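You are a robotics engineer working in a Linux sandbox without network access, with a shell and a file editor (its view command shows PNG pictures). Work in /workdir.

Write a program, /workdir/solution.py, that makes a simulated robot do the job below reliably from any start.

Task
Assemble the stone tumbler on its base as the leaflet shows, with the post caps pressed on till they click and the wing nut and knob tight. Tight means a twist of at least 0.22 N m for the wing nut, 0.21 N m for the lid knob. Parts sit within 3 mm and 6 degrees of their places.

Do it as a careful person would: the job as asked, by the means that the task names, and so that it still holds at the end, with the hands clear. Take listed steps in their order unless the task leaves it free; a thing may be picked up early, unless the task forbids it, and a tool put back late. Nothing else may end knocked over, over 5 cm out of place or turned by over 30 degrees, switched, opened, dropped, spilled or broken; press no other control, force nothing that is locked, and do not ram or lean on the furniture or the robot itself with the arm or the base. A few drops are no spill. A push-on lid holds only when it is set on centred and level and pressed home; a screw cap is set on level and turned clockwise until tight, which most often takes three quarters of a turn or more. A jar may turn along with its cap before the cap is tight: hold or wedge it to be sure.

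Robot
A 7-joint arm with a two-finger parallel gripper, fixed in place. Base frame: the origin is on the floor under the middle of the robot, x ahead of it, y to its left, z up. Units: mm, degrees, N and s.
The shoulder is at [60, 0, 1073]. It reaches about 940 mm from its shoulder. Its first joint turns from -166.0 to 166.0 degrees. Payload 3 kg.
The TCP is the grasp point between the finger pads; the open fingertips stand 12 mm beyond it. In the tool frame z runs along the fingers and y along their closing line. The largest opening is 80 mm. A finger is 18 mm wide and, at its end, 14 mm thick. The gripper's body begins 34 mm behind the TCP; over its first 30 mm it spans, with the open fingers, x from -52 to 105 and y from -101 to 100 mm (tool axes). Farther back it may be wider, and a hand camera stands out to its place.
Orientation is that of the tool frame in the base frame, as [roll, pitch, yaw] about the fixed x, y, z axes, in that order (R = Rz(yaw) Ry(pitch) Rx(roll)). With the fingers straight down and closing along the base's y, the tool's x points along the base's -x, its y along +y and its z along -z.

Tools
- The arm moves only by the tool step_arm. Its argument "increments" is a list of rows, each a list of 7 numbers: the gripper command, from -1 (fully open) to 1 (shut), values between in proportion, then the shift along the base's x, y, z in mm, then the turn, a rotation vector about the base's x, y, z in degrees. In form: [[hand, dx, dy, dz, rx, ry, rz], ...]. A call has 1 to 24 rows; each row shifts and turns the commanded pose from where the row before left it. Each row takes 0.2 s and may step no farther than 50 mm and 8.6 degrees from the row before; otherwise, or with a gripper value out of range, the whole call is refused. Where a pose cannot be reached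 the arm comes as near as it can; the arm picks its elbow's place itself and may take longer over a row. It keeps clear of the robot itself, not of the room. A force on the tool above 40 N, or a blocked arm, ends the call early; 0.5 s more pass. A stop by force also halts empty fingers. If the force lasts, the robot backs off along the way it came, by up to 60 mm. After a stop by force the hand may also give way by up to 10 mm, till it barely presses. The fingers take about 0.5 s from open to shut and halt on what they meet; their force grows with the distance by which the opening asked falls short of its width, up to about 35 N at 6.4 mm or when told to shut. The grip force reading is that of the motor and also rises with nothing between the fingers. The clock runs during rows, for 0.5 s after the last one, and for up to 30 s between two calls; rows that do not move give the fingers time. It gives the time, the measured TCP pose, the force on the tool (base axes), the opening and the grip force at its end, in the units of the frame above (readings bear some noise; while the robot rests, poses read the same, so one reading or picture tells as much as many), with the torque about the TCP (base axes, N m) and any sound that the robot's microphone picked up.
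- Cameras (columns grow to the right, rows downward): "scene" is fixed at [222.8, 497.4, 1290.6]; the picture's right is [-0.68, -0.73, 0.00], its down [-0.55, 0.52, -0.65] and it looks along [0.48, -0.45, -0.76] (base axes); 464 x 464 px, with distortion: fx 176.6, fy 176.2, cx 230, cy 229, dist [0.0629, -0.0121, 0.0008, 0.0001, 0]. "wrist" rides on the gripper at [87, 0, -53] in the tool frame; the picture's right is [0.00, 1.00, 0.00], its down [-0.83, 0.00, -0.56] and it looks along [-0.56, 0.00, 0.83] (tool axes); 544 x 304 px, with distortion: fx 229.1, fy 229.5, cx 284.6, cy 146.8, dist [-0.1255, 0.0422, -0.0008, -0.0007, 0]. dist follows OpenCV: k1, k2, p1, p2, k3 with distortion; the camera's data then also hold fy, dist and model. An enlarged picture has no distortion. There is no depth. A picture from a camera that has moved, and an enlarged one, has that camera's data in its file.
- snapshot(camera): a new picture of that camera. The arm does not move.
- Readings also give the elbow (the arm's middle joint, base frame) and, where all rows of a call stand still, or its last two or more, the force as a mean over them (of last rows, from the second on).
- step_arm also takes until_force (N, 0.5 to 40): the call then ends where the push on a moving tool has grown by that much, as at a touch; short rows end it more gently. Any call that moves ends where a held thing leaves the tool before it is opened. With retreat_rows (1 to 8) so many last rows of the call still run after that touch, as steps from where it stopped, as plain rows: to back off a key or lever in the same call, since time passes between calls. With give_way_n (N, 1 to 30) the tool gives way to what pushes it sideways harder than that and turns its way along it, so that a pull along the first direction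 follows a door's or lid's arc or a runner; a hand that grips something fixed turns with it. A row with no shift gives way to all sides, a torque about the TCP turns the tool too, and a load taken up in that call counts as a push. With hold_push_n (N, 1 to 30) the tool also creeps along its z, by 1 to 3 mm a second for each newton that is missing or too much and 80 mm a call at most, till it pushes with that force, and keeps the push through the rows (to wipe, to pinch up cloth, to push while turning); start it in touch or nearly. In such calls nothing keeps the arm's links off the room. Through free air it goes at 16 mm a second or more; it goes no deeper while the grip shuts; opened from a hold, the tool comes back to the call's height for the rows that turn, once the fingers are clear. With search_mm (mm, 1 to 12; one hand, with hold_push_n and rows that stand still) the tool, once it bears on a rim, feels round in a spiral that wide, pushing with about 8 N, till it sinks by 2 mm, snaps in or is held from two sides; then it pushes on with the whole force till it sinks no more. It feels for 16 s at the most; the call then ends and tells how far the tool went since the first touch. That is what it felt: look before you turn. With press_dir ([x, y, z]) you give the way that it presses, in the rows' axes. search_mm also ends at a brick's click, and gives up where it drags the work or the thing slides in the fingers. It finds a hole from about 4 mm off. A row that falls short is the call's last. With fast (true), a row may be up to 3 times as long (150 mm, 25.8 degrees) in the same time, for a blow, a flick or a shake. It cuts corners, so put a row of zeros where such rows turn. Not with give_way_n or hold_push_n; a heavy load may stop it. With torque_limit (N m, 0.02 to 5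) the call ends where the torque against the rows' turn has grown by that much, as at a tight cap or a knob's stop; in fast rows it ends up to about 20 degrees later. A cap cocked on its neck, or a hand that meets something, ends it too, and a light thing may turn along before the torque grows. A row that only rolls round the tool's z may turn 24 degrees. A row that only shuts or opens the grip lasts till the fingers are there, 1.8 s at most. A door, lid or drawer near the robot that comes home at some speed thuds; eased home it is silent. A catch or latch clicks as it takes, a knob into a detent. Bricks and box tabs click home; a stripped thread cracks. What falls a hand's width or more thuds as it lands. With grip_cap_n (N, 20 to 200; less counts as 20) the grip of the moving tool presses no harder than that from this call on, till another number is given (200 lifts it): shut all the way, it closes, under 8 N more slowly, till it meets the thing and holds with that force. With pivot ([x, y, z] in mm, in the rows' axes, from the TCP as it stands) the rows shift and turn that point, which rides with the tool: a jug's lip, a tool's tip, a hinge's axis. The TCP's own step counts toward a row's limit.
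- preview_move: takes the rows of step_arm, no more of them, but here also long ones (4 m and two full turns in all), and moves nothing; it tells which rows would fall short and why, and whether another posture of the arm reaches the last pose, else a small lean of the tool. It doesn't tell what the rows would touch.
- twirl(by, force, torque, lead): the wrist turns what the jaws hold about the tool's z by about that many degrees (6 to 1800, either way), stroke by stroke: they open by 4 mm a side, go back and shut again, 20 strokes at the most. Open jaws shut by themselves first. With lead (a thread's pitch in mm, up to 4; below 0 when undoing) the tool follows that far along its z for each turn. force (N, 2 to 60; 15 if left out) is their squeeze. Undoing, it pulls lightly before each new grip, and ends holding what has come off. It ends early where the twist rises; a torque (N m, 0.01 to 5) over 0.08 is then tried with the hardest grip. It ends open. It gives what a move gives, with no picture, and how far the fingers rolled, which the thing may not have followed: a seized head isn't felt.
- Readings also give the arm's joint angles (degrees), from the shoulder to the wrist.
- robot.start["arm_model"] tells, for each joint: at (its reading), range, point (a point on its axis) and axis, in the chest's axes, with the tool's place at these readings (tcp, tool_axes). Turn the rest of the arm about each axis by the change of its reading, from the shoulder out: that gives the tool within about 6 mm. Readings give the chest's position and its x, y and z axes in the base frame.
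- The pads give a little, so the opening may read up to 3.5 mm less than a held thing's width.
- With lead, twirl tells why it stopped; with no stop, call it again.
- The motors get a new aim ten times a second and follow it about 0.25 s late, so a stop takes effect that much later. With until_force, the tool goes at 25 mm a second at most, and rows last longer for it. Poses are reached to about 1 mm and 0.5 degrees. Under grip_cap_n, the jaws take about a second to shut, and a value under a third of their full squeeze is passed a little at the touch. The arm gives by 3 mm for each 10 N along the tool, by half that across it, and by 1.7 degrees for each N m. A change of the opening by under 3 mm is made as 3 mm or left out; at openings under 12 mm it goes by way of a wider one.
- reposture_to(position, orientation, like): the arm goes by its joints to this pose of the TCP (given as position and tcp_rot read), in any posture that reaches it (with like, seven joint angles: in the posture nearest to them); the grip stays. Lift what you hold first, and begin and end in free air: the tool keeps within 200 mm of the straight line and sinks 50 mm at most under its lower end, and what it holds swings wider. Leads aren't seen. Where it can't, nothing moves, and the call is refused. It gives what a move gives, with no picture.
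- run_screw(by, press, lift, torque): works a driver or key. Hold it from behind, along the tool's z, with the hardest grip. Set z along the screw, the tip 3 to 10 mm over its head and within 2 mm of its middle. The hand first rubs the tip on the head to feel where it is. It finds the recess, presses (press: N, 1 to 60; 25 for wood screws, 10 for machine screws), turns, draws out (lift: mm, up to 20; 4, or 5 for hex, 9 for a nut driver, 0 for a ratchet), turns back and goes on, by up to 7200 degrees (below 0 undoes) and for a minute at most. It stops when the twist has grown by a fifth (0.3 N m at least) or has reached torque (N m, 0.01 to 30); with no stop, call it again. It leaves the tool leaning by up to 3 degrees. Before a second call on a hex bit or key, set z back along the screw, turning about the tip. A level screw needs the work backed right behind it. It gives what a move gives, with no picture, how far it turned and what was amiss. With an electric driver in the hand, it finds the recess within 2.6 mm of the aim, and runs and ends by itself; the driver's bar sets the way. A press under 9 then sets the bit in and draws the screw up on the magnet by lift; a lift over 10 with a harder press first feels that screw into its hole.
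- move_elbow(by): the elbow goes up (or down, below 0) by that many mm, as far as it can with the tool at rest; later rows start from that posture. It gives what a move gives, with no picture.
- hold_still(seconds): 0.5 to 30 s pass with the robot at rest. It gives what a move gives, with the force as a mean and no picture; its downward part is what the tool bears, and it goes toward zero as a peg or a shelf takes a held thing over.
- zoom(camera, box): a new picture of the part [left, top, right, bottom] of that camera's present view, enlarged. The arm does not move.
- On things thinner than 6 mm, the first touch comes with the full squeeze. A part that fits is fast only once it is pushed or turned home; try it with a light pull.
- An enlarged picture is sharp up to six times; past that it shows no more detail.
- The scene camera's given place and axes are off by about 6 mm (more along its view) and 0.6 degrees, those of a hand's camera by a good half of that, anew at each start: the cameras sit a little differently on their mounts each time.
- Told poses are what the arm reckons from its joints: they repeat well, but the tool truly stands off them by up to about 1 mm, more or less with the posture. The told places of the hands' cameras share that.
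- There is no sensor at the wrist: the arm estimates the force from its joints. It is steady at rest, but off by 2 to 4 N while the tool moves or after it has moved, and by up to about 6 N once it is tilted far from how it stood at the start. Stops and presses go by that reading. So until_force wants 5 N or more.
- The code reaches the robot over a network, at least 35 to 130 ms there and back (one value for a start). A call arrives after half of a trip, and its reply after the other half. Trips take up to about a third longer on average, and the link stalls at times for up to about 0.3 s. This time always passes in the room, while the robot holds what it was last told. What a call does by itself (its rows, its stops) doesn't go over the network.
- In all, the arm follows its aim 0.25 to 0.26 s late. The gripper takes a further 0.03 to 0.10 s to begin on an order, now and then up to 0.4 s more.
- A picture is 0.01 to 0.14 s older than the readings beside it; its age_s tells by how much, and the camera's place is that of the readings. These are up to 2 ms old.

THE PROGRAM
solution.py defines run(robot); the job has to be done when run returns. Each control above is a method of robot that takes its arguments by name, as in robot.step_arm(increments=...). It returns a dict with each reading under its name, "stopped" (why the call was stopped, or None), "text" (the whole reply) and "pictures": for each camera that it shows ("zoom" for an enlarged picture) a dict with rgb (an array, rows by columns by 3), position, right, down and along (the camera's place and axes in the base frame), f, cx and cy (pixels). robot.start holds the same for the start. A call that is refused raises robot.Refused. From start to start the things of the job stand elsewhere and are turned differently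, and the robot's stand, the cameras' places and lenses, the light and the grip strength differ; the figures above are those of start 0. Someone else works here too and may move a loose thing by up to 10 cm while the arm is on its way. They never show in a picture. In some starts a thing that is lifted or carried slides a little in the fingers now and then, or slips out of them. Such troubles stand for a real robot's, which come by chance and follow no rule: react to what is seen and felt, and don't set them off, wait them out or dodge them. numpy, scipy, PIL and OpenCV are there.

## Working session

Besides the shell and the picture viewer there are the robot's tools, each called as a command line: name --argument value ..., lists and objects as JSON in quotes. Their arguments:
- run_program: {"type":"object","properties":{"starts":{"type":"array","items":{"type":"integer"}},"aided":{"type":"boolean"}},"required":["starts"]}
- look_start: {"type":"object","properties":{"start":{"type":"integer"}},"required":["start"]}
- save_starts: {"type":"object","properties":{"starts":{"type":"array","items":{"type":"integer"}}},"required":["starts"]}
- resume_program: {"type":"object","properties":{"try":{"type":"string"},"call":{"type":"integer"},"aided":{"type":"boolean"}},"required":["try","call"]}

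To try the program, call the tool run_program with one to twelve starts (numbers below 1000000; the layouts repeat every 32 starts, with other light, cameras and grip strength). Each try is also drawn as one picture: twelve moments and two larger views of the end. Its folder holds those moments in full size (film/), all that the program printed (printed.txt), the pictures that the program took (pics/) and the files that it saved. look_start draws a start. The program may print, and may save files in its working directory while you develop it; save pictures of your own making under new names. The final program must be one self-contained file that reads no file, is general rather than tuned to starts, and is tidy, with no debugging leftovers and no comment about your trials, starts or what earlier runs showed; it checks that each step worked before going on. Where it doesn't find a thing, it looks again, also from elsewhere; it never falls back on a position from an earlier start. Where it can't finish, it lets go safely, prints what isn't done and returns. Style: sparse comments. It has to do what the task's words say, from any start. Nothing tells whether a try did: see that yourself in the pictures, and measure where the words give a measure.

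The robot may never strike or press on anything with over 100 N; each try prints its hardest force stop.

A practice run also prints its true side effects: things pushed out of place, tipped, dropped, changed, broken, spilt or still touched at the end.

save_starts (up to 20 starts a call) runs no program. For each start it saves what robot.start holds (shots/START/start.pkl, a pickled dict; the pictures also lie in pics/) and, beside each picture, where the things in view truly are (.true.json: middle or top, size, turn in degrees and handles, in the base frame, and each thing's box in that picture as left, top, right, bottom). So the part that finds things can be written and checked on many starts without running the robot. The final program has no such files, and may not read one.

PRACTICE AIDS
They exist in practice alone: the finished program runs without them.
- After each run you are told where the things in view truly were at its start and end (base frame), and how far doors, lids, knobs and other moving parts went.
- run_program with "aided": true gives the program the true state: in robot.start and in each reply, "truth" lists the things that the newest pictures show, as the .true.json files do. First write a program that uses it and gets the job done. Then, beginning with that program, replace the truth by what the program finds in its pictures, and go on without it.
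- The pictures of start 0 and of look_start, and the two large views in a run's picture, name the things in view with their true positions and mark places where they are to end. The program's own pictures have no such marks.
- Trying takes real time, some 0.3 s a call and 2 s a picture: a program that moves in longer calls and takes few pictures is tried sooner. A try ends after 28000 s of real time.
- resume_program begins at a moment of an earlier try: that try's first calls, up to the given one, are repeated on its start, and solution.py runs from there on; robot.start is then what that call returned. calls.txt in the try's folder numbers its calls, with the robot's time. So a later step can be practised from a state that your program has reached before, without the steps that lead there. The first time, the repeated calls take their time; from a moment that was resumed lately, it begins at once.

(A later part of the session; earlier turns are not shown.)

```bash
cd /workdir; cat p5_plan.py
```

```text
# ---------------------------------------------------------------- room for the hand

CABLE = np.array([(75, -40, 25), (128, -68, 6), (172, -237, 6), (292, -267, 6)], float)
FIXTURES = Shape([box((-13, 13), (-98, 98), (0, 9)),
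                  *(Hull([p + d for p in pair for d in square(3, 0) + square(3, -6)])
                    for pair in zip(CABLE, CABLE[1:])),
                  Hull([(u, v, z) for v in (-130, 480) for u, z in ((195, 0), (195, 4), (380, 215), (384, 215))])])
RACK_CORNER = np.array([-398.0, 210.0])
SHELF_POST = Shape([box(RACK_CORNER[0] - np.array([52, 0]), RACK_CORNER[1] + np.array([0, 52]), (100, 600))])
HAND = Shape([Hull([(sx * x, sy * y, z) for sx in (1, -1) for sy in (1, -1) for x, y, z in
                    ((18, 102, -34.3), (21, 102, -60), (18, 102, -98), (33, 36, -88), (33, 36, -104))]),
              Lathe([(0, 0), (45, 0), (45, 70), (0, 70)], at=(0, 0, -175)),
              box((-53, -18), (-17, 17), (-87, -45)),
              Hull([(92 + x, y, -64 + z) for x, z in ((0, 18), (18, 0), (0, -18), (-18, 0)) for y in (-16, 16)]),
              Hull([(x, y, z + dz) for x, z in ((30, -95), (85, -72)) for y in (-12, 12) for dz in (-7, 7)])])
MARGINS = (2, 4, 7, 12)
CRAMP = np.array([np.inf, 7.0, 2.5, 0.7, 0.0])


def posture(tools):
    """With the elbow straight up: the last joint's place, where the two before it cross, and the way to the elbow."""
    z = tools[:, :3, 2]
    last = tools[:, :3, 3] - FLANGE * z
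    wrist = last + 88 * unit(SHOULDER - last)
    for _ in range(3):
        back, far = unit(SHOULDER - wrist), np.linalg.norm(SHOULDER - wrist, axis=1, keepdims=True)
        angle = np.arccos(np.clip((LOWER_ARM ** 2 - UPPER_ARM ** 2 + far ** 2) / (2 * LOWER_ARM * far), -1, 1)) + 0.21
        forearm = np.cos(angle) * back + np.sin(angle) * unit((0, 0, 1) - back * back[:, 2:])
        square = forearm - z * (forearm * z).sum(1, keepdims=True)
        wrist = last + 88 * unit(square * np.sign((square * back).sum(1, keepdims=True)))
    return last, wrist, forearm


def strain(tools):
    """A cost that grows toward the limits of the arm's reach and of its last joint, and toward a straight wrist."""
    last, wrist, forearm = posture(tools)
    stretch, side = np.linalg.norm(wrist - SHOULDER, axis=1), unit(wrist - last)
    bend = np.degrees(np.arctan2((forearm * side).sum(1), -(forearm * tools[:, :3, 2]).sum(1)))
    roll = np.abs(wrap(heading(np.einsum('ni,nij->nj', side, tools[:, :3, :2])) - np.mean(YAW_RANGE)))
    cost = ((np.maximum(stretch - 660, 0) / 28) ** 2 + (np.maximum(310 - stretch, 0) / 45) ** 2
            + (np.clip(20 - bend, 0, 24) / 12) ** 2 + (roll / 170) ** 4)
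    return np.where((stretch < 712) & (stretch > 215) & (roll < np.ptp(YAW_RANGE) / 2), cost, np.inf)


def overreach(tools):
    """By how much each pose lies beyond the arm's easy reach."""
    return np.maximum(np.linalg.norm(posture(tools)[1] - SHOULDER, axis=1) - 690, 0)


def drawn_in(tool):
    """The pose, brought nearer if it is beyond easy reach."""
    return frame(*unit(SHOULDER[:2] - tool[:2, 3]) * overreach(tool[None])) @ tool


@cache
def hand_points(gap):
    """The underside of the hand; the body's points lie 3 mm outside it."""
    body, fingers = HAND.skin(6), finger_shape(gap).skin(5)
    body, fingers = (p[~shape.contains(p + (0, 0, 4))] for p, shape in ((body, HAND), (fingers, finger_shape(gap))))
    points = np.vstack([body + (0, 0, 3), fingers])
    return np.float32(points[np.unique(np.round(points / 2.5), axis=0, return_index=True)[1]].T)


class Terrain:
    """The heights of these (shape, pose) pairs, as a hand that comes straight down meets them."""

    def __init__(self, things, near, rise=0.0):
        self.corner, self.size, self.rise = np.r_[np.round(near[:2, 3]) - 250.5, 0], 500, rise
        points = np.vstack([apply(pose, shape.skin(2.5)) for shape, pose in things])
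        heights = np.full(self.size ** 2, TABLE - 2, np.float32)
        np.maximum.at(heights, self.cells(*(points - self.corner).T[:2]), np.float32(points[:, 2]))
        discs = [cv2.getStructuringElement(cv2.MORPH_ELLIPSE, (2 * margin + 1,) * 2) for margin in MARGINS]
        self.maps = [cv2.dilate(heights.reshape(self.size, -1), disc).ravel() for disc in discs]
        self.tall = KDTree(points[points[:, 2] > TABLE + 45][::7], 32, balanced_tree=False)

    def cells(self, x, y):
        return x.clip(0, self.size - 1).astype(np.int32) * self.size + y.clip(0, self.size - 1).astype(np.int32)

    def shortfalls(self, tools, gap):
        """How far each pose would have to rise to keep each of the margins."""
        x, y, z = (np.float32(tools[:, i, :3]) @ hand_points(round(gap)) + np.float32(tools[:, i, 3:] - self.corner[i])
                   for i in range(3))
        cells = self.cells(x, y)
        return np.array([(heights.take(cells) - z).max(1) for heights in self.maps]).T

    def link_cost(self, tools):
        last, wrist, forearm = posture(tools)
        left = unit(np.cross(tools[:, :3, 2], wrist - last))
        centres = np.array([(last + wrist) / 2, *(wrist + back * forearm + aside * left for back, aside in FOREARM)])
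        room = self.tall.query(centres, distance_upper_bound=LINK_RADIUS + 25)[0].min(0) - LINK_RADIUS
        return np.where(room > 0, (np.maximum(25 - room, 0) / 12) ** 2, np.inf)

    def rate(self, tools, gap, slack=0.0):
        """Costs, infinite for poses that are out of reach or would touch, and by how much each has to be raised."""
        cost = np.maximum(strain(tools), strain(raised(tools, self.rise))) + self.link_cost(tools)
        possible, lift = np.isfinite(cost), np.zeros(len(tools))
        if possible.any():
            short = self.shortfalls(tools[possible], gap)
            lift[possible] = np.clip(short[:, 2], 0, slack)
            cost[possible] += CRAMP[(short <= lift[possible, None]).sum(1)]
        return cost + lift / 40, lift


# ---------------------------------------------------------------- the parts, and ways to hold them

ROD_TIP_HEIGHT = 84.3 + ROD_TOP


class Seat(NamedTuple):
    """Where a part goes. Heights count from the table: its underside, and the top of what it goes onto.

    It may be let go up to `slide` above that, and can then catch at `snag`.
    A fallen part is set down with the hand at `tilt`.
    """
    kind: str
    z: float
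    guide: float = ROD_TIP_HEIGHT
    at: tuple = (0, 0)
    slide: float = 0.0
    tilt: float = None
    snag: float = 0.0


STEPS = [[Seat('spring', 50, POST_TOP, at) for at in POSTS] + [Seat('coupling', 50, SHAFT_TOP)],
         [Seat('platform', 84.3, POST_TOP)],
         [Seat('cap', 89, POST_TOP, at) for at in POSTS],
         [Seat('cushion', 88.6, slide=90, snag=41)], [Seat('bowl', 98.8)],
         [Seat('spacer', 139, slide=40, snag=11)], [Seat('nut', 154.5, slide=24)],
         [Seat('lid', 168)], [Seat('washer', 196)], [Seat('knob', 210)]]


class Hold(NamedTuple):
    """The pads meet the part at `level`, `depth` beyond the TCP; the fingertips stay above `floor`."""
    width: float
    level: float
    depth: float = 8.0
    cost: float = 0.0
    yaws: tuple = tuple(range(0, 360, 10))
    floor: float = 0.0
    aside: float = 0.0
    best_tilt: float = 0.0
    tilt_cost: float = 1.0

    @property
    def opening(self):
        return max(self.width + 9, 20)

    def tool(self, tilt, side=0.0):
        tool = hand_pose((0, side, self.level), 0, tilt) @ frame(z=-self.depth)
        return raised(tool, max(self.floor + 2 - apply(tool, FINGERTIPS)[:, 2].min(), 0))

    @cache
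    def ways(self):
        """The tool's poses in the part's frame (tilts by yaws) and the tilts' costs."""
        ways = list(product(TILTS, {self.aside, -self.aside}))
        return (np.array([TURNS @ self.tool(tilt, side) for tilt, side in ways]),
                np.array([self.cost + self.tilt_cost * ((tilt - self.best_tilt) / 16) ** 2 for tilt, _ in ways]))


FINGERTIPS = [(10, 0, 12.2), (-10, 0, 12.2)]
ROLLS = {(45, -30): 0, (-30, 45): 1, (37, -30): 3, (-21, 47): 4}
TILTS = (-30, -20, -12, -6, 0, 6, 12, 18, 25, 32, 40)
YAWS = np.arange(0, 360, 10)
TURNS = np.array([frame(yaw=yaw) for yaw in YAWS])
FLATS = (0, 90, 180, 270)
BESIDE_WINGS = tuple((side + d) % 360 for side in (0, 180) for d in range(-30, 31, 10))
HOLDS = {
    'spring': [Hold(18, 25, 3, tilt_cost=0.5), Hold(18, 32, 3, 1.5, tilt_cost=0.5)],
    'coupling': [Hold(27.7, 25, 3, 0, FLATS, tilt_cost=0.5), Hold(27.7, 31, 5, 1.5, FLATS, tilt_cost=0.5)],
    'platform': [Hold(5.6, 102, 3, tilt_cost=0.5)],
    'cap': [Hold(17.5, 11, 5), Hold(17.5, 16, 5, 1.5), Hold(17.5, 17, 8, 5)],
    'cushion': [Hold(54, 5), Hold(54, 9, cost=4)],
    'bowl': [Hold(4, 64, 3, aside=71.6, best_tilt=30, tilt_cost=0.2)],
    'spacer': [Hold(27.5, 5), Hold(27.5, 9, cost=4)],
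    'nut': [Hold(19, 6, yaws=BESIDE_WINGS), Hold(19, 11, 8, 4, BESIDE_WINGS), Hold(43, 10, 5, 6, (90, 270))],
    'lid': [Hold(35.6, 16, floor=10), Hold(35.6, 24, cost=3)],
    'washer': [Hold(23.5, 5), Hold(23.5, 9, cost=4)],
    'knob': [Hold(30.8, 6), Hold(30.8, 12, cost=4)],
    'lying nut': [Hold(43, 9.6, yaws=(0, 180))],
    'upturned nut': [Hold(19, 13, yaws=BESIDE_WINGS), Hold(43, 9, 5, 3, (90, 270))],
}
HOLDS.update({f'upturned {kind}': HOLDS[kind] for kind in ('cap', 'knob')})
HOLDS.update({f'lying {kind}': [Hold(width, level * across, 8, cost + extra, yaws, tilt_cost=0.4)
                                for width, yaws, cost in ((across, (0, 180), 0), (length, (90, 270), 2))
                                for level, extra in ((0.5, 0), (0.75, 3))]
              for kind, across, length in (('spring', 18, 33.5), ('coupling', 27.7, 33), ('cap', 17.5, 20),
                                           ('spacer', 27.5, 10), ('washer', 23.5, 10), ('knob', 30.8, 18))})
AWKWARD = 7.0


def fitting_turns(seat):
    """Indices of the yaws at which the part goes onto its seat."""
    return np.flatnonzero(YAWS % (90 if seat.guide and LOOKS[seat.kind].period == 90 else 10) == 0)


class Part:
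    """`form` is the kind, with 'lying' or 'upturned' before it if the part has fallen over."""

    def __init__(self, form, pose):
        self.form, self.kind, self.pose, self.shape = form, form.split()[-1], pose, SHAPES[form]
        self.size, self.height = np.hypot(*self.shape.skin(6)[:, :2].T).max(), self.shape.skin(6)[:, 2].max()
        self.barred, self.moves, self.seat = [], 0, None
        self.fast, self.fallen = self.kind not in ('cap', 'nut', 'knob'), form != self.kind

    def shunned(self, tools):
        """Extra costs for coming at the part in a way that has failed before."""
        return sum(6 * (np.abs(tools[:, :3, :3] - tool[:3, :3]).max((1, 2)) < 0.4) for tool in self.barred)

    def bounds(self, pose, margin):
        return apply(pose, np.vstack([circle(self.size + margin, z) for z in (-margin / 2, self.height + margin / 2)]))


class Grasp(NamedTuple):
    cost: float
    part: Part = None
    hold: Hold = None
    tool: np.ndarray = None
    seat: Seat = None


def cheapest(grasps):
    return min(grasps, key=lambda grasp: grasp.cost, default=Grasp(np.inf))


class Bench:
    """What stands where, and what the hand can do there."""

    def __init__(self, base):
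        self.base = self.rod = base
        self.loose, self.fitted = [], []
        self.steps = [list(step) for step in STEPS]
        self.shelf = Terrain([(SHELF_POST, base)], base)

    def strain(self, tools):
        """Costs of poses above the table's things."""
        return strain(tools) + self.shelf.link_cost(tools)

    def room(self):
        """A function that tells how near balls of the arm come to the tall parts or, with 15 mm to spare, the rack."""
        points = np.vstack([apply(pose, shape.skin(6)) for shape, pose in self.solids(self.parts())])
        tall = KDTree(points[points[:, 2] > TABLE + 70], 32, balanced_tree=False)

        def nearest(balls):
            offsets = (apply(inv(self.base), balls)[:, :2] - RACK_CORNER) * (1, -1)
            rack = np.linalg.norm(np.maximum(offsets, 0), axis=1).min() - 15
            return min(rack, tall.query(balls, distance_upper_bound=100)[0].min()) - LINK_RADIUS

        return nearest

    def target(self, seat):
        return (self.base if seat.guide <= POST_TOP else self.rod) @ frame(*seat.at, seat.z)

    def parts(self, *without):
        return [part for part in self.fitted + self.loose if part not in without]

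    def solids(self, parts):
        return [(SHAPES['base'], self.base)] + [(part.shape, part.pose) for part in parts]

    def terrain(self, near, parts):
        return Terrain(self.solids(parts) + [(FIXTURES, self.base), (SHELF_POST, self.base)], near,
                       self.ceiling(parts) + 22 - near[2, 3])

    def ceiling(self, parts):
        return max(apply(pose, shape.skin(6))[:, 2].max() for shape, pose in self.solids(parts))

    def rate_seat(self, seat, tools, gap, parts):
        """Costs and lifts for letting go at the seat, with the tool at these poses in the seat's frame."""
        tools = self.target(seat) @ tools
        cost, lift = self.terrain(self.target(seat), parts).rate(tools, gap, seat.slide)
        return cost + strain(raised(tools, seat.guide - seat.z + 20)), lift

    def grasp(self, part, parts, seats=()):
        """The cheapest way to take the part from among `parts`, such that it can go to one of the seats."""
        best, terrain = Grasp(np.inf, part), self.terrain(part.pose, parts)
        for hold in HOLDS[part.form]:
            tools, own = hold.ways()
            allowed, useful = np.isin(YAWS, hold.yaws), own < best.cost
            if not useful.any():
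                continue
            tools, cost = tools[useful], np.full((useful.sum(), len(YAWS)), np.inf)
            takes = (part.pose @ tools[:, allowed]).reshape(-1, 4, 4)
            taking = terrain.rate(takes, hold.opening)[0] + part.shunned(takes)
            cost[:, allowed] = own[useful, None] + taking.reshape(len(tools), -1)
            for seat in seats or [None]:
                useful = cost.min(1) < best.cost
                if seat and seat.guide and seat.kind == 'knob':
                    useful &= tools[:, 0, 2, 2] < -0.999
                if not useful.any():
                    break
                total = cost[useful]
                if seat:
                    placing = self.rate_seat(seat, tools[useful].reshape(-1, 4, 4), hold.opening, parts)[0]
                    placing = placing.reshape(total.shape)
                    total = total + np.min([np.roll(placing, k, 1) for k in fitting_turns(seat)], 0)
                tool = tools[useful].reshape(-1, 4, 4)[total.argmin()]
                best = cheapest([best, Grasp(total.min(), part, hold, tool, seat)])
        return best

    def righting(self, part):
        """A grasp that rolls a fallen part toward upright by tilting the hand."""
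        parts, period, options = self.parts(part), LOOKS[part.form].period or 10, []
        hold = Hold(43 if part.kind == 'nut' else HOLDS[part.kind][0].width, part.height / 2, 0, floor=0.5)
        terrain, spots = self.terrain(part.pose, parts), list(self.free_spots(part))[:4]
        for (first, last), own in ROLLS.items():
            tools = TURNS[(YAWS + 180 * (last > first)) % period == 0] @ hold.tool(first)
            taking = own + terrain.rate(part.pose @ tools, hold.opening)[0] + part.shunned(part.pose @ tools)
            for rank, spot in enumerate(spots if np.isfinite(taking.min()) else []):
                placing = self.rate_seat(spot, TURNS @ hold.tool(last), hold.opening, parts)[0].min() + rank / 2
                seat = spot._replace(tilt=last)
                options.append(Grasp(taking.min() + placing, part, hold, tools[taking.argmin()], seat))
        return cheapest(options)

    def foreseen(self, part):
        """The cost of fitting this part as the last of its step."""
        seats = [seat for step in self.steps for seat in step]
        step = next(step for step in self.steps if part.kind in [seat.kind for seat in step])
        own = next(seat for seat in step if seat.kind == part.kind)
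        done = [seat for seat in seats[:seats.index(step[-1]) + 1] if seat != own]
        waiting = [p for p in self.loose if p is not part and p.kind not in [seat.kind for seat in done]]
        return self.grasp(part, self.fitted + [Part(s.kind, self.target(s)) for s in done] + waiting, [own]).cost

    def next_grasp(self):
        """What to take next: a part for its seat, or one that has to go to a free spot on the table first."""
        for part in self.loose:
            if part.fallen:
                grasp = self.righting(part)
                if grasp.cost > AWKWARD + 5 * part.moves and (clearing := self.clearing(part)).cost < grasp.cost - 4:
                    return clearing
                if np.isfinite(grasp.cost):
                    return grasp
        step = self.steps[0]
        due = [part for part in self.loose if part.form in [seat.kind for seat in step]]
        if not due:
            raise Trouble(f'no {step[0].kind} is to be had')
        if step[0].kind in ('platform', 'bowl'):
            for part in self.loose:
                if part not in due and apart(part.pose, self.base) < 260 and (later := self.foreseen(part)) > AWKWARD:
                    clearing = self.clearing(part)
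                    if clearing.cost < later - 2:
                        return clearing
        options = []
        for part in due:
            now = self.grasp(part, self.parts(part), [seat for seat in step if seat.kind == part.kind])
            later = self.foreseen(part) if len(due) > 1 and now.cost > 1 else now.cost
            if min(now.cost, later) > 2 * AWKWARD and (clearing := self.clearing(part)).cost < min(now.cost, later) - 4:
                return clearing
            options.append((now.cost - 0.9 * min(later, 30), now))
        best = min(options, key=lambda option: option[0])[1]
        best = best if np.isfinite(best.cost) else self.clearing(best.part)
        if np.isinf(best.cost):
            raise Trouble(f'there is no room to grip the {step[0].kind}')
        return best

    def clearing(self, part):
        """A grasp that moves the part itself or the neighbour that is in its way."""
        options = [self.removal(part)]
        for other in self.loose:
            if options[0].cost > AWKWARD and other is not part and apart(other.pose, part.pose) < 130 + other.size:
                if self.grasp(part, self.parts(part, other)).cost < options[0].cost - 4:
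                    options.append(self.removal(other, part))
        return cheapest(options)

    def removal(self, part, blocked=None):
        """A grasp that takes the part to a free spot; the cost includes that of then taking `blocked`."""
        if part.moves >= 3 or np.isinf(self.grasp(part, self.parts(part)).cost):
            return Grasp(np.inf)
        options = []
        for seat in self.free_spots(part, blocked):
            grasp = self.grasp(part, self.parts(part), [seat])
            if blocked and np.isfinite(grasp.cost):
                freed = self.grasp(blocked, self.parts(part, blocked) + [Part(part.form, self.target(seat))])
                grasp = grasp._replace(cost=grasp.cost + freed.cost + 2)
            options.append(grasp)
            if sum(np.isfinite(option.cost) for option in options) > 2 or grasp.cost < 4:
                break
        return cheapest(options)

    def free_spots(self, part, blocked=None):
        """Places on the table that are well clear of everything, the best first."""
        inset = 70 if 'lying' in part.form else part.size
        u, v = np.meshgrid(np.arange(-220 + inset, 170, 10), np.arange(-335 + inset, 330 + part.size, 10))
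        spots = np.stack([u.ravel(), v.ravel()], 1)
        things = self.solids(self.parts(part)) + [(FIXTURES, self.base)]
        points = np.vstack([apply(inv(self.base) @ pose, shape.skin(6)) for shape, pose in things])
        room, tall = (KDTree(p[:, :2]).query(spots)[0] - part.size for p in (points, points[points[:, 2] > 45]))
        reach = np.linalg.norm(spots - apply(inv(self.base), SHOULDER)[:2], axis=1)
        merit = np.minimum(room, 45) + 0.3 * np.minimum(tall, 120) - 0.3 * np.maximum(np.abs(reach - 560) - 130, 0)
        if blocked:
            away = np.linalg.norm(spots - (inv(self.base) @ blocked.pose)[:2, 3], axis=1) - part.size
            merit += 0.5 * np.minimum(away, 120)
        merit[room < 10] = -np.inf
        for _ in range(10):
            if np.isfinite(merit.max()):
                spot = spots[merit.argmax()]
                merit[np.linalg.norm(spots - spot, axis=1) < 35] = -np.inf
                yield Seat(part.kind, 0, 0, tuple(spot))

    def note(self, part):
        """The part is now on its seat."""
        self.loose = [other for other in self.loose if other is not part]
        self.fitted.append(part)
        self.steps[0].remove(part.seat)
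        self.steps = [step for step in self.steps if step]
```

```bash
cd /workdir; sed -n 1,340p p6_job.py
```

```text
# ---------------------------------------------------------------- the job

STATIONS = [(90, v, 180) for v in (270, 90, -90, -270)] + [(-120, v, 0) for v in (-270, -90, 90, 250)]
TABLE_MIDDLE, TABLE_REACH = frame(-15, 65), (235, 435)
ROD_TIP = Shape([Lathe([(0, 0), (2.8, 0), (2.8, 15), (2.95, 15), (2.95, 28.8), (1.95, 30), (0, 30)], at=(0, 0, -30))])
NUT_GRIP = hand_pose((-3, 0, 5.5), 0, -27) @ frame(z=-12)
NUT_SEAT, KNOB_SEAT = 149.0, 206.0
PRISED, KNOB_TORQUE = 1.2, 0.35


def facing(base):
    """The base's pose, turned by quarters such that its x points across the table, away from the robot."""
    usual = azimuth(base[:3, 3]) - 22
    return frame(*base[:2, 3], TABLE, usual + wrap(heading(base[:2, 0]) - usual, 90))


class Load(NamedTuple):
    """A part in the fingers: its pose in the tool's frame, the opening that lets it go, and how it looked at first."""
    part: Part
    pose: np.ndarray
    opening: float
    seen: np.ndarray


class Job:
    def __init__(self, robot):
        self.robot, self.arm = robot, Arm(robot)
        self.bench = self.load = None
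        self.mirages = []

    # ------------------------------------------------------------ getting about

    def clearance(self, *tools):
        """The height from which the hand and its load pass over everything."""
        points = hand_points(80).T
        if self.load:
            points = np.vstack([points, apply(self.load.pose, self.load.part.shape.skin(6))])
        ceiling = self.bench.ceiling(self.bench.parts(self.load and self.load.part))
        return ceiling + 18 - min((points @ tool[2, :3]).min() for tool in tools)

    def hub(self):
        az = azimuth(self.bench.base[:3, 3]) - 10
        return hand_pose(apply(frame(*SHOULDER[:2], 0, az), (500, 0, TABLE + 320)), az + 45)

    def route(self, goal):
        """Up, across above everything, and down."""
        arm = self.arm
        z = self.clearance(arm.pose, goal)
        up, over = (raised(pose, max(z - pose[2, 3], 0)) for pose in (arm.pose, goal))
        middle = arm.line(up, over, 10)
        middle = middle[len(middle) // 2]
        routes = [[up, over], [up, frame(*(self.hub() - middle)[:2, 3]) @ middle, over]]
        paths = [sum((arm.line(a, b)[:-1] for a, b in zip(r, r[1:])), [up]) for r in routes]
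        strains = [self.bench.strain(np.array(path)) for path in paths]
        costs = [len(r) + 2 * np.isinf(s).sum() + s.clip(0, 6).max() / 2 for s, r in zip(strains, routes)]
        return [*routes[np.argmin(costs)], goal]

    def travel(self, goal, opening=None, down=0.0):
        """Goes to the goal, in a posture that also allows going `down` from there."""
        arm = self.arm
        if abs(arm.angles[2]) > 105:
            self.unwind()
        route, ahead, room = self.route(goal), [raised(goal, -down)], self.bench.room()
        if opening:
            if route[0][2, 3] > arm.point[2]:
                arm.go(route[0], rest=0)
            arm.grip = 1 - opening / 40
        for rest in (len(route) - 1, 1):
            if self.posture_cost(arm.angles, arm.path(*route, *ahead), room) > 1:
                arm.go(*route[:-rest])
                route = route[-rest:]
                self.swing_elbow(arm.path(*route, *ahead), room)
        arm.go(*route)

    def posture_cost(self, angles, poses, room):
        """Above 1 if, along these poses, the arm would pass close to something, near a joint's limit or get twisted."""
        track, balls, aside = self.arm.linkage.foresee(angles, poses)
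        spare = np.abs(track[:, None] - self.arm.linkage.limits).min()
        return ((max(30 - room(balls), 0) / 12) ** 2 + (max(7 - spare, 0) / 4) ** 2
                + max(aside / 65, aside / -140) ** 2 + (np.abs(track[:, 2]).max() / 80) ** 4)

    def swing_elbow(self, poses, room):
        """Puts the elbow where it suits these poses best, in steps that leave the hand nearly at rest."""
        arm, swings = self.arm, [[]]
        for way in (8, -8):
            steps = [arm.angles]
            for _ in range(16):
                steps.append(arm.linkage.step(steps[-1], arm.pose, way))
            swings += [steps[4:n:4] + [steps[n]] for n in range(2, 17, 2)]
        swing = min(swings, key=lambda s: self.posture_cost(s[-1] if s else arm.angles, poses, room) + 0.15 * len(s))
        position, orientation = arm.reply['position'], arm.reply['tcp_rot']
        before = self.posture_cost(arm.angles, poses, room)  #DBG
        with suppress(self.robot.Refused):
            for angles in swing:
                arm.use('reposture_to', position=position, orientation=orientation, like=angles.tolist())
        log('  swing', len(swing), before, self.posture_cost(arm.angles, poses, room), np.round(swing[-1:]), np.round(arm.angles))  #DBG

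    def unwind(self):
        """Turns a shoulder that has flipped over the right way round again."""
        hub = self.hub()
        az = float(azimuth(hub[:3, 3]))
        self.arm.move(*self.route(hub))
        log('  swing unwind', self.arm.angles)  #DBG
        with suppress(self.robot.Refused):
            self.arm.use('reposture_to', position=hub[:3, 3].tolist(), orientation=[180, 0, float(wrap(az + 225))],
                         like=[az, 0, 0, 130, 0, 50, -45])

    # ------------------------------------------------------------ looking about

    def guess_base(self, picture):
        """Where the scene camera may be showing the base, the likeliest place first."""
        scene, guesses = View(picture), []
        for pose, _ in likely_places('base', [scene], frame(450, 100, TABLE), (450, 700), 3):
            region = scene.box(apply(pose, np.vstack([circle(150, 0), circle(130, 100)])))
            view = View(self.robot.zoom(camera='scene', box=region)['pictures']['zoom'])
            pose, match = best_match(SHAPES['base'], around(pose, 45, 3, span(9, 3)), [view], step=3)
            log('guess', untwist(pose), _, match)  #DBG
            guesses.append((match, facing(pose)))
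        return [pose for match, pose in sorted(guesses, key=lambda guess: -guess[0]) if match > 0.25]

    def leave_rack(self, table_yaw):
        """The rack stands to the left, short of the table; a shift ahead and right clears it from either side."""
        arm = self.arm
        poses = [frame(*apply(frame(yaw=table_yaw - 45), (way, 0, 0))) @ arm.pose for way in range(20, 141, 20)]
        poses = [pose for pose in poses if 290 < np.linalg.norm(pose[:2, 3] - SHOULDER[:2]) < 600]
        if poses and azimuth(arm.point) > table_yaw + 20:
            arm.go(poses[-1], step=25, rest=0)

    def swing(self, az):
        """Turns about the shoulder with the hand drawn in."""
        arm = self.arm
        reach = min(np.linalg.norm(arm.point[:2] - SHOULDER[:2]), 350)
        start, yaw = azimuth(arm.point), yaw_of(arm.pose)
        arm.go(*[hand_pose(apply(frame(*SHOULDER[:2], 0, start + s * (az - start)), (reach, 0, TABLE + 310)),
                           yaw + s * wrap(az - yaw)) for s in np.linspace(0, 1, 6)], rest=4)

    def find_base(self):
        arm, shape = self.arm, SHAPES['base']
        guesses = self.guess_base(self.robot.start['pictures']['scene'])
        self.leave_rack(heading(guesses[0][:2, 0]) if guesses else 0)
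        for az in (0, -30, 15, 40, None):
            for pose in guesses:
                toward = azimuth(pose[:3, 3])
                self.swing(toward)
                arm.go(drawn_in(hand_pose(pose[:3, 3] + (0, 0, 280), toward, 15)), rest=4)
                view = arm.snapshot()
                places = sum((likely_places('base', [view], raised(pose, z), (100, 100), 1) for z in (-12, 0, 12)), [])
                pose, rating = max(places, key=lambda place: place[1], default=(pose, 0))
                log('wrist', untwist(pose), rating)  #DBG
                if rating > 0.13:
                    pose = best_match(shape, around(pose, 8, 2, span(4, 2), span(6, 3)), [view], step=2)[0]
                    return facing(pose)
            if az is not None:
                self.swing(az)
                guesses = self.guess_base(self.robot.snapshot(camera='scene')['pictures']['scene'])
                guesses += [pose for pose, _ in likely_places('base', [arm.snapshot()], frame(*SHOULDER[:2], TABLE, az)
                                                              @ frame(600), (250, 350), 1)]
        raise Trouble('the base is nowhere to be seen')

    def measure_base(self):
        """Finds the base, and with it how the hand camera really sits."""
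        arm, base, views = self.arm, self.find_base(), []
        for yaw, z, tilt in ((0, 280, 15), (-90, 175, 0), (0, 175, 0), (90, 175, 0), (180, 175, 0), (180, 280, 15)):
            arm.go(drawn_in(hand_pose(base[:3, 3] + (0, 0, z), azimuth(base[:3, 3]) + yaw, tilt)), rest=4)
            views.append(arm.zoom(apply(base, square(85, 0) + square(85, 50) + square(60, 108))))
        fingers = []
        for gap in (30, 55):
            arm.open_to(gap)
            pads = box((-12, 12), (-gap / 2 - 20, gap / 2 + 20), (-10, 14))
            fingers.append(arm.zoom(apply(arm.pose, pads.corners)))
        arm.open_to(80)
        mount, offset, base = calibrate(views, base, fingers)
        arm.adjust(mount, offset)
        self.bench = Bench(base)

    def look_at(self, spot, yaw, tilt):
        """Aims the hand camera at the spot, as well as the arm's reach allows."""
        tool = hand_pose((0, 0, 0), azimuth(spot) + yaw, tilt)
        camera = self.arm.camera(tool)
        tool[:3, 3] = spot - 330 * camera[:3, 2] - camera[:3, 3]
        out, farthest = tool[:2, 3] - SHOULDER[:2], 735 - 55 * np.cos(np.radians(yaw)) if tilt else 740
        tool[:2, 3] = SHOULDER[:2] + unit(out) * np.clip(np.linalg.norm(out), 340, farthest)
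        tool[2, 3] = max(tool[2, 3], self.clearance(tool))
        tools = np.array([frame(*SHOULDER, -2 * k) @ frame(*-SHOULDER) @ tool for k in range(15)])
        self.travel(tools[(self.bench.strain(tools) + 0.1 * np.arange(15)).argmin()], 80)

    def survey(self, shift):
        """Pictures of the table round the base, from above."""
        base, views = self.bench.base, []
        for u, v, turn in STATIONS:
            spot = apply(base, (u + shift[0], v + shift[1], 0))
            self.look_at(spot, turn + np.clip(wrap(heading(base[:2, 0]) - azimuth(spot)), -60, 15), 25)
            views.append(self.arm.snapshot())
        return views

    def sightings(self, kind, count, views, known):
        """Ratings and parts for the places where this kind seems to be; it is searched for if some have gone."""
        bench = self.bench

        def sighting(form, place):
            pose, score, colour = identify(form, place, views, bench.solids(bench.fitted))
            doubts = sum(kind == other and apart(pose, mirage) < 6 for other, mirage in self.mirages)
            return score * colour ** 0.5 * 0.7 ** doubts, Part(form, pose)

        seen = [sighting(old.form, old.pose) for old in known if old.kind == kind]
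        if sum(rating > 0.45 for rating, _ in seen) < count:
            seen += [sighting(form, place) for form in (forms(kind) if known else [kind])
                     for place, _ in likely_places(form, views, bench.base @ TABLE_MIDDLE, TABLE_REACH, count + 6)]
        return seen

    def inspect(self, part):
        """Looks at a part from three sides to see how it lies; None if it isn't there."""
        views, blockers = [], self.bench.solids(self.bench.fitted)
        far = np.linalg.norm(part.pose[:2, 3] - SHOULDER[:2]) > 580
        for yaw, tilt in ((180 * far, 25), (90, 0), (-90, 0)):
            self.look_at(apply(part.pose, (0, 0, 10)), yaw, tilt)
            views.append(self.arm.zoom(part.bounds(part.pose, 18)))
        matches = [(*attitude(form, part.pose, views, blockers), form) for form in forms(part.kind)]
        pose, score, form = max(matches, key=lambda match: match[1] * (1.12 if 'upturned' in match[2] else 1))
        log('inspect', untwist(pose)[[0, 1, 5]], *[f'{m[2]} {m[1]:.2f}' for m in matches])  #DBG
        for view in views: keep('inspect', form, pose, view, blockers)  #DBG
        return Part(form, pose) if score > 0.36 else None

    def take_stock(self, attempt):
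        """Finds the parts that are still to be fitted."""
        bench, views, known, inspected = self.bench, [], self.bench.loose, []
        wanted = Counter(seat.kind for step in bench.steps for seat in step)
        bench.loose = known + [Part('platform', bench.base)] * ('platform' in wanted)

        def confirmed(part):
            for old in known:
                if old.form == part.form and apart(old.pose, part.pose) < 3:
                    return old
            if not known or forms(part.kind) == [part.kind]:
                return part
            for earlier, result in inspected:
                if earlier.kind == part.kind and apart(earlier.pose, part.pose) < 12:
                    return result
            inspected.append((part, self.inspect(part)))
            return inspected[-1][1]

        def free(part):
            return (np.abs((inv(bench.base) @ part.pose)[:2, 3]).max() > 76 and
                    all(apart(part.pose, other.pose) > 0.6 * (part.size + other.size) for other in found))

        for k in (attempt, attempt + 1):
            views += self.survey(apply(frame(yaw=140 * k), (35 * bool(k), 0, 0)))
            seen, found = [s for kind, count in wanted.items() for s in self.sightings(kind, count, views, known)], []
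            for rating, part in sorted(seen, key=lambda sighting: -sighting[0]):
                if rating > 0.27 and sum(other.kind == part.kind for other in found) < wanted[part.kind] and free(part):
                    if (part := confirmed(part)) and free(part):
                        found.append(part)
                        log('found', part.form, untwist(part.pose)[[0, 1, 5]], rating)  #DBG
            if len(found) == sum(wanted.values()):
                break
        bench.loose = found
        for old in known:
            missing = sum(part.kind == old.kind for part in found) < wanted[old.kind]
            if missing and bench.steps and old.seat in bench.steps[0] and self.seen_seated(old, 0.15):
                bench.note(old)

    # ------------------------------------------------------------ taking a part

    def sideways(self, tool):
        """The yaw a quarter turn from the tool's, on the side with room in the last joint."""
        yaw = unwound(yaw_of(tool), tool[:3, 3])
        return yaw - np.copysign(90, yaw - azimuth(tool[:3, 3]) - np.mean(YAW_RANGE))

    def sight_loose(self, part, reach):
        view, blockers = self.arm.zoom(part.bounds(part.pose, 8 + reach)), self.bench.solids(self.bench.parts(part))
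        pose = identify(part.form, part.pose, [view], blockers, reach, 1.0)[0]
        pose, score, _ = identify(part.form, pose, [view], blockers, 1.0, 0.5)
        freedom = (2, 2, 0, 0, 0, 3 * bool(LOOKS[part.form].period))
        fit = Fit(part.shape, pose, [view], freedom, blockers=blockers, reach=0.8)
        log('  sight', part.kind, untwist(inv(part.pose) @ fit.pose)[[0, 1, 5]], score, _, fit.quality)  #DBG
        keep('table', part.form, fit.pose, view, blockers)  #DBG
        return fit.pose, view, score

    def approach(self, grasp):
        """Brings the hand over the part, measuring it from two sides on the way."""
        part = grasp.part
        height = 45 + 0.6 * part.size
        hover = raised(part.pose @ grasp.tool, height)
        yaw = self.sideways(hover)
        asides = [*(frame(*part.pose[:3, 3], share * wrap(yaw - yaw_of(hover))) @ frame(*-part.pose[:3, 3]) @ hover
                    for share in (1, 0.5, 0)), *(hand_pose(hover[:3, 3], yaw, tilt) for tilt in (0, 20, -15))]
        asides = np.array([raised(tool, max(self.clearance(tool, hover) - tool[2, 3], 0)) for tool in asides])
        self.travel(asides[(self.bench.strain(asides) + (0, 2, 6, 0.1, 0.3, 0.5)).argmin()], grasp.hold.opening)
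        first = self.sight_loose(part, 6)
        if first[2] > 0.3:
            part.pose = first[0]
        self.travel(raised(part.pose @ grasp.tool, height), down=height)
        pose, view, score = self.sight_loose(part, 4)
        if score < 0.3:
            self.mirages.append((part.kind, part.pose))
            raise Trouble(f'the {part.kind} is not where it was seen')
        agreed = first[2] > 0.3 and apart(first[0], pose) < 4
        part.pose = crossing([first[0], pose], [first[1], view]) if agreed else pose
        log('  crossing', untwist(inv(frame(yaw=yaw_of(hover))) @ frame(*(part.pose - pose)[:3, 3]))[:2])  #DBG

    def sight_load(self, slide):
        """Where the held part seems to be in the tool's frame, up to `slide` lower than before; None if unclear."""
        part, held = self.load.part, self.load.seen
        view = self.arm.zoom(part.bounds(self.arm.pose @ held, 8))
        pivot = frame(*view.tool[:3, 3], yaw_of(view.tool))

        def slid(z, swing=0):
            return pivot @ twist((0, 0, z), (0, swing, 0)) @ inv(pivot) @ view.tool @ held

        if part.size > 40:
            freedom = (0.5, 0.7, 2, 1.5, 2, 2)
            fits = [Fit(part.shape, slid(z, swing), [view], freedom, about=pivot, reach=2.0)
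                    for z in range(0, -slide - 1, -4) for swing in (0, -4, 4)[:slide + 1]]
            pose = max(fits, key=lambda fit: fit.quality + 0.04 * (fit is fits[0])).pose
        else:
            freedom = (0, 0.3, 2, 0, 0, 0)
            pose = best_match(part.shape, [slid(z) for z in np.arange(-slide - 2, 2.1, 0.5)], [view], step=0.7)[0]
        fit = Fit(part.shape, pose, [view], freedom, about=pivot, reach=0.6)
        score = max(best_match(part.shape, [p], [view], step=0.7)[1] for p in (pose, fit.pose))
        log('  held', untwist(inv(pivot) @ fit.pose @ inv(view.tool @ held) @ pivot), score, fit.quality)  #DBG
        keep('held', part.form, view.tool @ held, view, [])  #DBG
        return inv(view.tool) @ fit.pose if score > 0.28 else None

    def take(self, grasp):
        arm, part, hold = self.arm, grasp.part, grasp.hold
        part.barred.append(part.pose @ grasp.tool)
        self.approach(grasp)
        tool = part.pose @ grasp.tool
        arm.go(raised(tool, 28), rest=0)
        if not arm.creep(tool, 7):
            raise Trouble(f'something is in the way of the fingers at the {part.kind}')
        arm.settle(tool, 0.5)
        held = inv(arm.pose) @ part.pose
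        held[1, 3] = inv(grasp.tool)[1, 3]
        arm.open_to(0)
        log('  gap', arm.gap, arm.force)  #DBG
        least = max(hold.width - (10 if part.kind == 'cushion' else 3.5), 2.5)
        if arm.stopped or not least < arm.gap < hold.width + 2.2:
```

```bash
cd /workdir; sed -n 341,660p p6_job.py
```

```text
            if arm.gap > 2.5:
                self.mirages += [(other.kind, other.pose) for other in self.bench.loose
                                 if {part.kind, other.kind} <= {'spacer', 'washer'} or other is part]
            arm.open_to(hold.opening)
            raise Trouble(f'the fingers did not close on the {part.kind}')
        part.barred.pop()
        self.load = Load(part, held, hold.opening, held)
        if (seen := self.sight_load(0)) is not None:
            self.load = self.load._replace(seen=seen)

    # ------------------------------------------------------------ setting it down

    def lower(self, z, force, slow=()):
        """Goes straight down to z, slowly near the `slow` heights; returns the height that it got to."""
        arm, heights = self.arm, [self.arm.aim[2, 3]]
        while heights[-1] > z:
            heights.append(max(heights[-1] - (1.5 if any(abs(heights[-1] - h) < 8 for h in slow) else 4), z))
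        calm = arm.force  #DBG
        arm.follow([raised(arm.aim, h - heights[0]) for h in heights[1:]], 2, until_force=force)
        if arm.gap < 2.5:
            raise Trouble(f'the {self.load.part.kind} slipped out of the fingers')
        if arm.stopped: log('  touch', arm.point[2] - z, arm.force - calm)  #DBG
        return arm.point[2]

    def insert(self, tool, entry, lift):
        """Lowers the load over a post or the rod, to its seat or to `lift` above that."""
        arm, seat = self.arm, tool[2, 3]
        slack = {'knob': 2.5, 'lid': 4}.get(self.load.part.kind, 7) if entry else 7
        arm.go(raised(tool, entry + 3), step=8)
        arm.settle(raised(tool, entry + 3), 0.3 if entry else 1.0)
        for force in (8, 12, 0, 12):
            if force:
                z = self.lower(seat + (lift or -3), force, (seat + entry - 2, seat + lift))
            elif entry and not lift:
                arm.follow([], 3, hold_push_n=10, search_mm=4, press_dir=[0, 0, -1])
                log('  search', arm.reply.get('the tool went since the first touch'))  #DBG
                arm.aim, z = arm.pose, arm.point[2]
            if z < seat + lift + slack:
                return
        raise Trouble(f'the {self.load.part.kind} does not go onto its place')

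    def carry(self, seat):
        """Brings the load over its seat; returns its pose there and how far above that it can be let go."""
        arm, bench = self.arm, self.bench
        part, held, opening, _ = self.load
        turns = TURNS[fitting_turns(seat)]
        if seat.tilt is not None:
            tool = hand_pose((0, 0, 0), 0, seat.tilt)
            lowest = min(apply(tool @ held, part.shape.skin(2.5))[:, 2].min(), apply(tool, FINGERTIPS)[:, 2].min() - 1)
            turns = turns @ raised(tool, -lowest) @ held
        cost, lifts = bench.rate_seat(seat, turns @ inv(held), opening, bench.parts(part))
        i = np.argmin(cost + np.abs(wrap(yaw_of(bench.target(seat) @ turns @ inv(held)) - yaw_of(arm.pose))) / 400)
        if np.isinf(cost[i]):
            raise Trouble(f'there is no room to set the {part.kind} down')
        target = bench.target(seat) @ turns[i]
        height = max(seat.guide - seat.z, 0) + 22
        self.travel(raised(target @ inv(held), height), down=height - lifts[i])
        return target, lifts[i] + 1.5 * (seat.tilt is not None)

    def put(self, seat):
        arm, bench, (part, _, opening, _) = self.arm, self.bench, self.load
        target, lift = self.carry(seat)
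        seen = self.sight_load(12 if part.size > 40 else 7)
        held = self.load.pose if seen is None else seen @ inv(self.load.seen) @ self.load.pose
        slid = np.linalg.norm((held - self.load.pose)[:3, 3])
        log('  slid', slid)  #DBG
        if slid > (1.5 if part.size > 40 else 0.6):
            self.load = self.load._replace(pose=held, seen=seen)
            if seat.guide and part.size < 40 and slid > 2.5:
                raise Trouble(f'the {part.kind} slid in the fingers')
            target, lift = self.carry(seat)
        part.pose, part.seat = target, seat if seat.guide else None
        if part.kind == 'cap':
            arm.heard = ''
        self.insert(target @ inv(self.load.pose), max(seat.guide - seat.z, 0), lift)
        log('  put', seat, 'lift', lift, 'at', untwist(inv(target) @ arm.pose @ self.load.pose), arm.force)  #DBG
        if part.seat and part.kind == 'cap':
            part.fast = self.press_home()
        if part.seat and part.kind == 'knob':
            self.twirl(part)
        arm.open_to(opening)
        self.load, part.barred = None, []
        part.moves += 1
        if part.seat:
            if not self.seen_seated(part, 0.3):
                raise Trouble(f'the {part.kind} is not on its place')
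            bench.note(part)

    def seen_seated(self, part, needed):
        """Whether the part sits on its seat; it gets a second look, from the side, if the first leaves doubt.

        A ring may hang askew on a shoulder of the rod instead. The next part pushes it home, as its own height shows.
        """
        arm, bench, seat = self.arm, self.bench, part.seat
        tool = hand_pose(apply(part.pose, (0, 0, max(seat.guide - seat.z, part.height) + 28)), yaw_of(arm.pose))
        if seat not in STEPS[0]:
            tool[2, 3] = max(self.clearance(tool), bench.base[2, 3] + ROD_TIP_HEIGHT + 30)
        points = apply(part.pose, np.vstack([circle(min(part.size, 70) + 8, z)
                                             for z in (-3, min(part.height, 45) + 8 + seat.snag)]))
        choices = [around(part.pose, 2, 1, span(30 * (part.kind == 'nut'), 6), span(2, 1))]
        if seat.snag:
            choices.append([pose @ twist(turn=(a, b, 0)) for a in span(18, 6) for b in span(18, 6)
                            for pose in around(part.pose, 2, 1, lifts=seat.snag + span(6, 2))])
        for yaw in (yaw_of(tool), self.sideways(tool)):
            self.travel(drawn_in(hand_pose(tool[:3, 3], yaw)))
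            view, blockers = arm.zoom(points), bench.solids(bench.parts(part))
            for poses in choices:
                pose, score = best_match(part.shape, poses, [view], blockers)
                log('  seated', untwist(inv(part.pose) @ pose), score)  #DBG
                keep('seat', part.kind, pose, view, blockers)  #DBG
                if score > needed:
                    return True
        return False

    def measure_rod(self):
        arm, bench = self.arm, self.bench
        blockers = bench.solids([part for part in bench.fitted if part.kind != 'platform'])
        tip = bench.rod @ frame(z=ROD_TIP_HEIGHT)
        tool = hand_pose(apply(tip, (0, 0, 30)), yaw_of(arm.pose))
        poses, views = [], []
        for yaw in (yaw_of(tool), self.sideways(tool)):
            self.travel(drawn_in(hand_pose(tool[:3, 3], yaw)), 30)
            view = arm.zoom(apply(tip, circle(7, 4).tolist() + circle(7, -24).tolist()))
            pose, score = best_match(ROD_TIP, around(tip, 3.6, 0.3), [view], blockers, 0.3)
            fit = Fit(ROD_TIP, pose, [view], (1, 1, 0, 0, 0, 0), blockers=blockers, reach=0.4)
            log('  rod', apply(inv(bench.base), fit.pose[:3, 3])[:2], score, fit.quality)  #DBG
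            keep('rod', 'rod', fit.pose, view, blockers)  #DBG
            if score > 0.2:
                poses, views = poses + [fit.pose], views + [view]
        if poses:
            bench.rod = frame(*(crossing(poses, views) - bench.base)[:2, 3]) @ bench.base
            log('  rod at', apply(inv(bench.base), bench.rod[:3, 3])[:2])  #DBG

    # ------------------------------------------------------------ making fast

    def press_home(self):
        """Presses down, harder and harder, till a cap clicks."""
        arm = self.arm
        calm = arm.force[2]
        while 'snap' not in arm.heard and arm.force[2] - calm < 28 and arm.aim[2, 3] > arm.point[2] - 22:
            if not arm.follow([raised(arm.aim, -2)], 1):
                break
            log('  press', arm.point[2], arm.force, arm.heard)  #DBG
        arm.move(raised(arm.aim, arm.point[2] - arm.aim[2, 3]), step=3, rest=0)
        return 'snap' in arm.heard

    def press_cap(self, cap):
        """Presses a cap home with the shut fingertips."""
        arm, home = self.arm, apply(cap.pose, (0, 0, cap.height + 12))
        tools = np.array([hand_pose(home, yaw) for yaw in YAWS])
        tool = tools[(self.bench.terrain(cap.pose, self.bench.parts(cap)).rate(raised(tools, 1), 0)[0]).argmin()]
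        self.travel(raised(tool, 12), 0.1)
        arm.heard = ''
        arm.move(raised(tool, -1), step=1.5, until_force=7)
        cap.fast = self.press_home() or arm.point[2] < home[2] + 0.8
        if not cap.fast:
            raise Trouble('a cap does not click')

    def sight_nut(self, nut):
        blockers = self.bench.solids(self.bench.parts(nut))
        view = self.arm.zoom(nut.bounds(nut.pose, 8))
        matches = [best_match(nut.shape, [nut.pose @ frame(0, y, z, turn + yaw) for y in span(1, 1) for z in span(2, 1)
                                          for yaw in span(30, 3)], [view], blockers) for turn in (0, -60, 60)]
        pose, score = max(matches, key=lambda match: match[1])
        log('  nut', pose[2, 3] - self.bench.base[2, 3], heading(pose[:2, 0]), *[m[1] for m in matches])  #DBG
        keep('nut', 'nut', pose, view, blockers)  #DBG
        if score < 0.2:
            raise Trouble('the wing nut cannot be made out on the rod')
        nut.pose = frame(*nut.pose[:2, 3], pose[2, 3], heading(pose[:2, 0]))

    def tighten_nut(self, nut):
        """Grips the nut between its wings, with the hand leaning past the rod, and turns it half a turn at a time.

        The hand gives way sideways, since a push on the rod would lever the caps off. The twist that the arm reckons
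        is too rough to go by; but from about 0.45 N m on the wings prise the shut fingers apart.
        """
        arm, bench = self.arm, self.bench
        self.measure_rod()
        nut.pose = frame(*(bench.rod - nut.pose)[:2, 3]) @ nut.pose
        centre, give = apply(bench.rod, (0, 0, NUT_SEAT)), np.zeros(2)

        def wrench(yaw, dz=0.0):
            return frame(*centre + (*give, dz), yaw) @ NUT_GRIP

        def orbit(stop, dz=0.0):
            start = unwound(yaw_of(arm.aim), centre)
            return [wrench(yaw, dz) for yaw in np.linspace(start, stop, int(abs(stop - start) / 8.4) + 2)[1:]]

        toward = azimuth(centre)
        end = toward - (90 if overreach(wrench(toward + 180)[None]) else 5)
        for stroke in range(26):
            yaw = end + 27 + (heading(nut.pose[:2, 0]) - end - 27) % 180
            if not stroke:
                self.travel(wrench(yaw, 25), 28)
            elif not arm.follow(orbit(yaw, 25), 2):
                raise Trouble('the hand cannot get round the rod')
            self.sight_nut(nut)
            miss = wrap(heading(nut.pose[:2, 0]) - yaw, 180)
            if abs(miss) > 25 or yaw + miss > end + 214:
                continue
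            yaw += miss - 8
            arm.go(wrench(yaw, 20), rest=0)
            if not arm.creep(wrench(yaw), 8):
                raise Trouble('something is in the way of the fingers at the wing nut')
            calm = arm.force
            arm.open_to(0)
            if not 14 < arm.gap < 23:
                arm.open_to(28)
                raise Trouble('the fingers did not close on the wing nut')
            gaps, height = [arm.gap], nut.pose[2, 3] - centre[2]
            while yaw > end + 5 and len(gaps) < 30 and gaps[-1] < min(gaps) + PRISED:
                give[:] = 0.92 * give + 0.06 * (arm.force - calm)[:2]
                arm.follow(orbit(max(yaw - (25 if height > 1.2 else 12), end)), 2, until_force=9)
                gaps.append(arm.gap)
                yaw = unwound(yaw_of(arm.aim), centre)
                log('    turn', yaw, arm.reply['moment'][2] + np.cross(arm.point - centre, arm.force - calm)[2] / 1000, np.dot(arm.reply['moment'], -arm.pose[:3, 2]), arm.force - calm, arm.gap, arm.reply['gripper_force'], give, bool(arm.stopped))  #DBG
            arm.open_to(28)
            yaw += 12
            arm.go(wrench(yaw), wrench(yaw, 25), rest=0)
            nut.pose = frame(*nut.pose[:3, 3], yaw + 6)
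            if gaps[-1] >= min(gaps) + PRISED:
                if height > 3:
                    raise Trouble('the wing nut binds above its seat')
                nut.fast = True
                return
        raise Trouble('the wing nut does not get tight')

    def twirl(self, knob):
        arm = self.arm
        for _ in range(4):
            arm.use('twirl', by=1800, force=15, torque=KNOB_TORQUE, lead=1)
            log('  twirl', arm.reply['fingers rolled'], arm.point, arm.force)  #DBG
            if 'torque asked' in str(arm.stopped):
                knob.fast = True
                knob.pose[2, 3] = self.bench.base[2, 3] + KNOB_SEAT
                return

    def tighten_knob(self, knob):
        """Takes hold of the knob anew and turns it on."""
        tool = hand_pose(apply(knob.pose, (0, 0, 14)), azimuth(knob.pose[:3, 3]) + 45)
        self.travel(tool, 45)
        self.arm.settle(tool, 0.3)
        self.twirl(knob)
        self.arm.open_to(45)
        if not knob.fast:
            raise Trouble('the knob does not get tight')

    # ------------------------------------------------------------ the whole

    def let_go(self):
        """Frees the hand after a setback; what it still holds goes back onto the table."""
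        arm = self.arm
        if 'blocked' in str(arm.stopped):
            arm.use('move_elbow', by=300)
        if self.load and arm.gap > 2.5:
            for seat in list(self.bench.free_spots(self.load.part))[:4]:
                with suppress(Trouble):
                    if self.load and arm.gap > 2.5:
                        self.put(seat)
        if self.load:
            arm.open_to(self.load.opening)
            self.load = None
        arm.move(raised(arm.pose, max(self.clearance(arm.pose) - arm.point[2], 0)))

    def undone(self):
        steps, fitted = (self.bench.steps, self.bench.fitted) if self.bench else (STEPS, [])
        return ([f'make the {part.kind} fast' for part in fitted if not part.fast] +
                [f'fit the {seat.kind}' for step in steps for seat in step])

    def advance(self):
        """Does the next thing that is due."""
        if 'pop' in self.arm.heard and 'fit the bowl' in self.undone():
            self.arm.heard = ''
            for part in self.bench.fitted:
                part.fast = part.kind != 'cap'
        for part in self.bench.fitted:
            if not part.fast:
                return {'cap': self.press_cap, 'nut': self.tighten_nut, 'knob': self.tighten_knob}[part.kind](part)
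        grasp = self.bench.next_grasp()
        log('GRASP', grasp.part.kind, grasp.cost, 'tilt', np.degrees(np.arccos(np.clip(-grasp.tool[2, 2], -1, 1))), grasp.seat, self.arm.reply['t'])  #DBG
        if grasp.seat.guide > POST_TOP:
            self.measure_rod()
        self.take(grasp)
        self.put(grasp.seat)
        if grasp.seat.tilt is not None:
            self.bench.loose.remove(grasp.part)
            raise Trouble(f'the {grasp.part.kind} had fallen over')

    def assemble(self):
        """Works on until the job is done, or until eight setbacks in a row have brought it no further."""
        setbacks = Counter()
        while max(setbacks.values(), default=0) < 8:
            try:
                if not self.bench:
                    self.measure_base()
                if self.bench.steps:
                    self.take_stock(sum(setbacks.values()))
                while self.undone():
                    self.advance()
                return
            except (Trouble, self.robot.Refused) as trouble:
                print(f'Setback: {trouble}.')
                setbacks[tuple(self.undone())] += 1
                with suppress(Trouble, self.robot.Refused):
                    if self.bench:
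                        self.let_go()


def run(robot):
    job = Job(robot)
    job.assemble()
    if job.bench:
        with suppress(Trouble):
            job.travel(job.hub())
    undone = job.undone() + ['press a cap on again'] * ('pop' in job.arm.heard)
    print(f'Not done: {"; ".join(undone)}.' if undone else 'The tumbler is assembled.')
```

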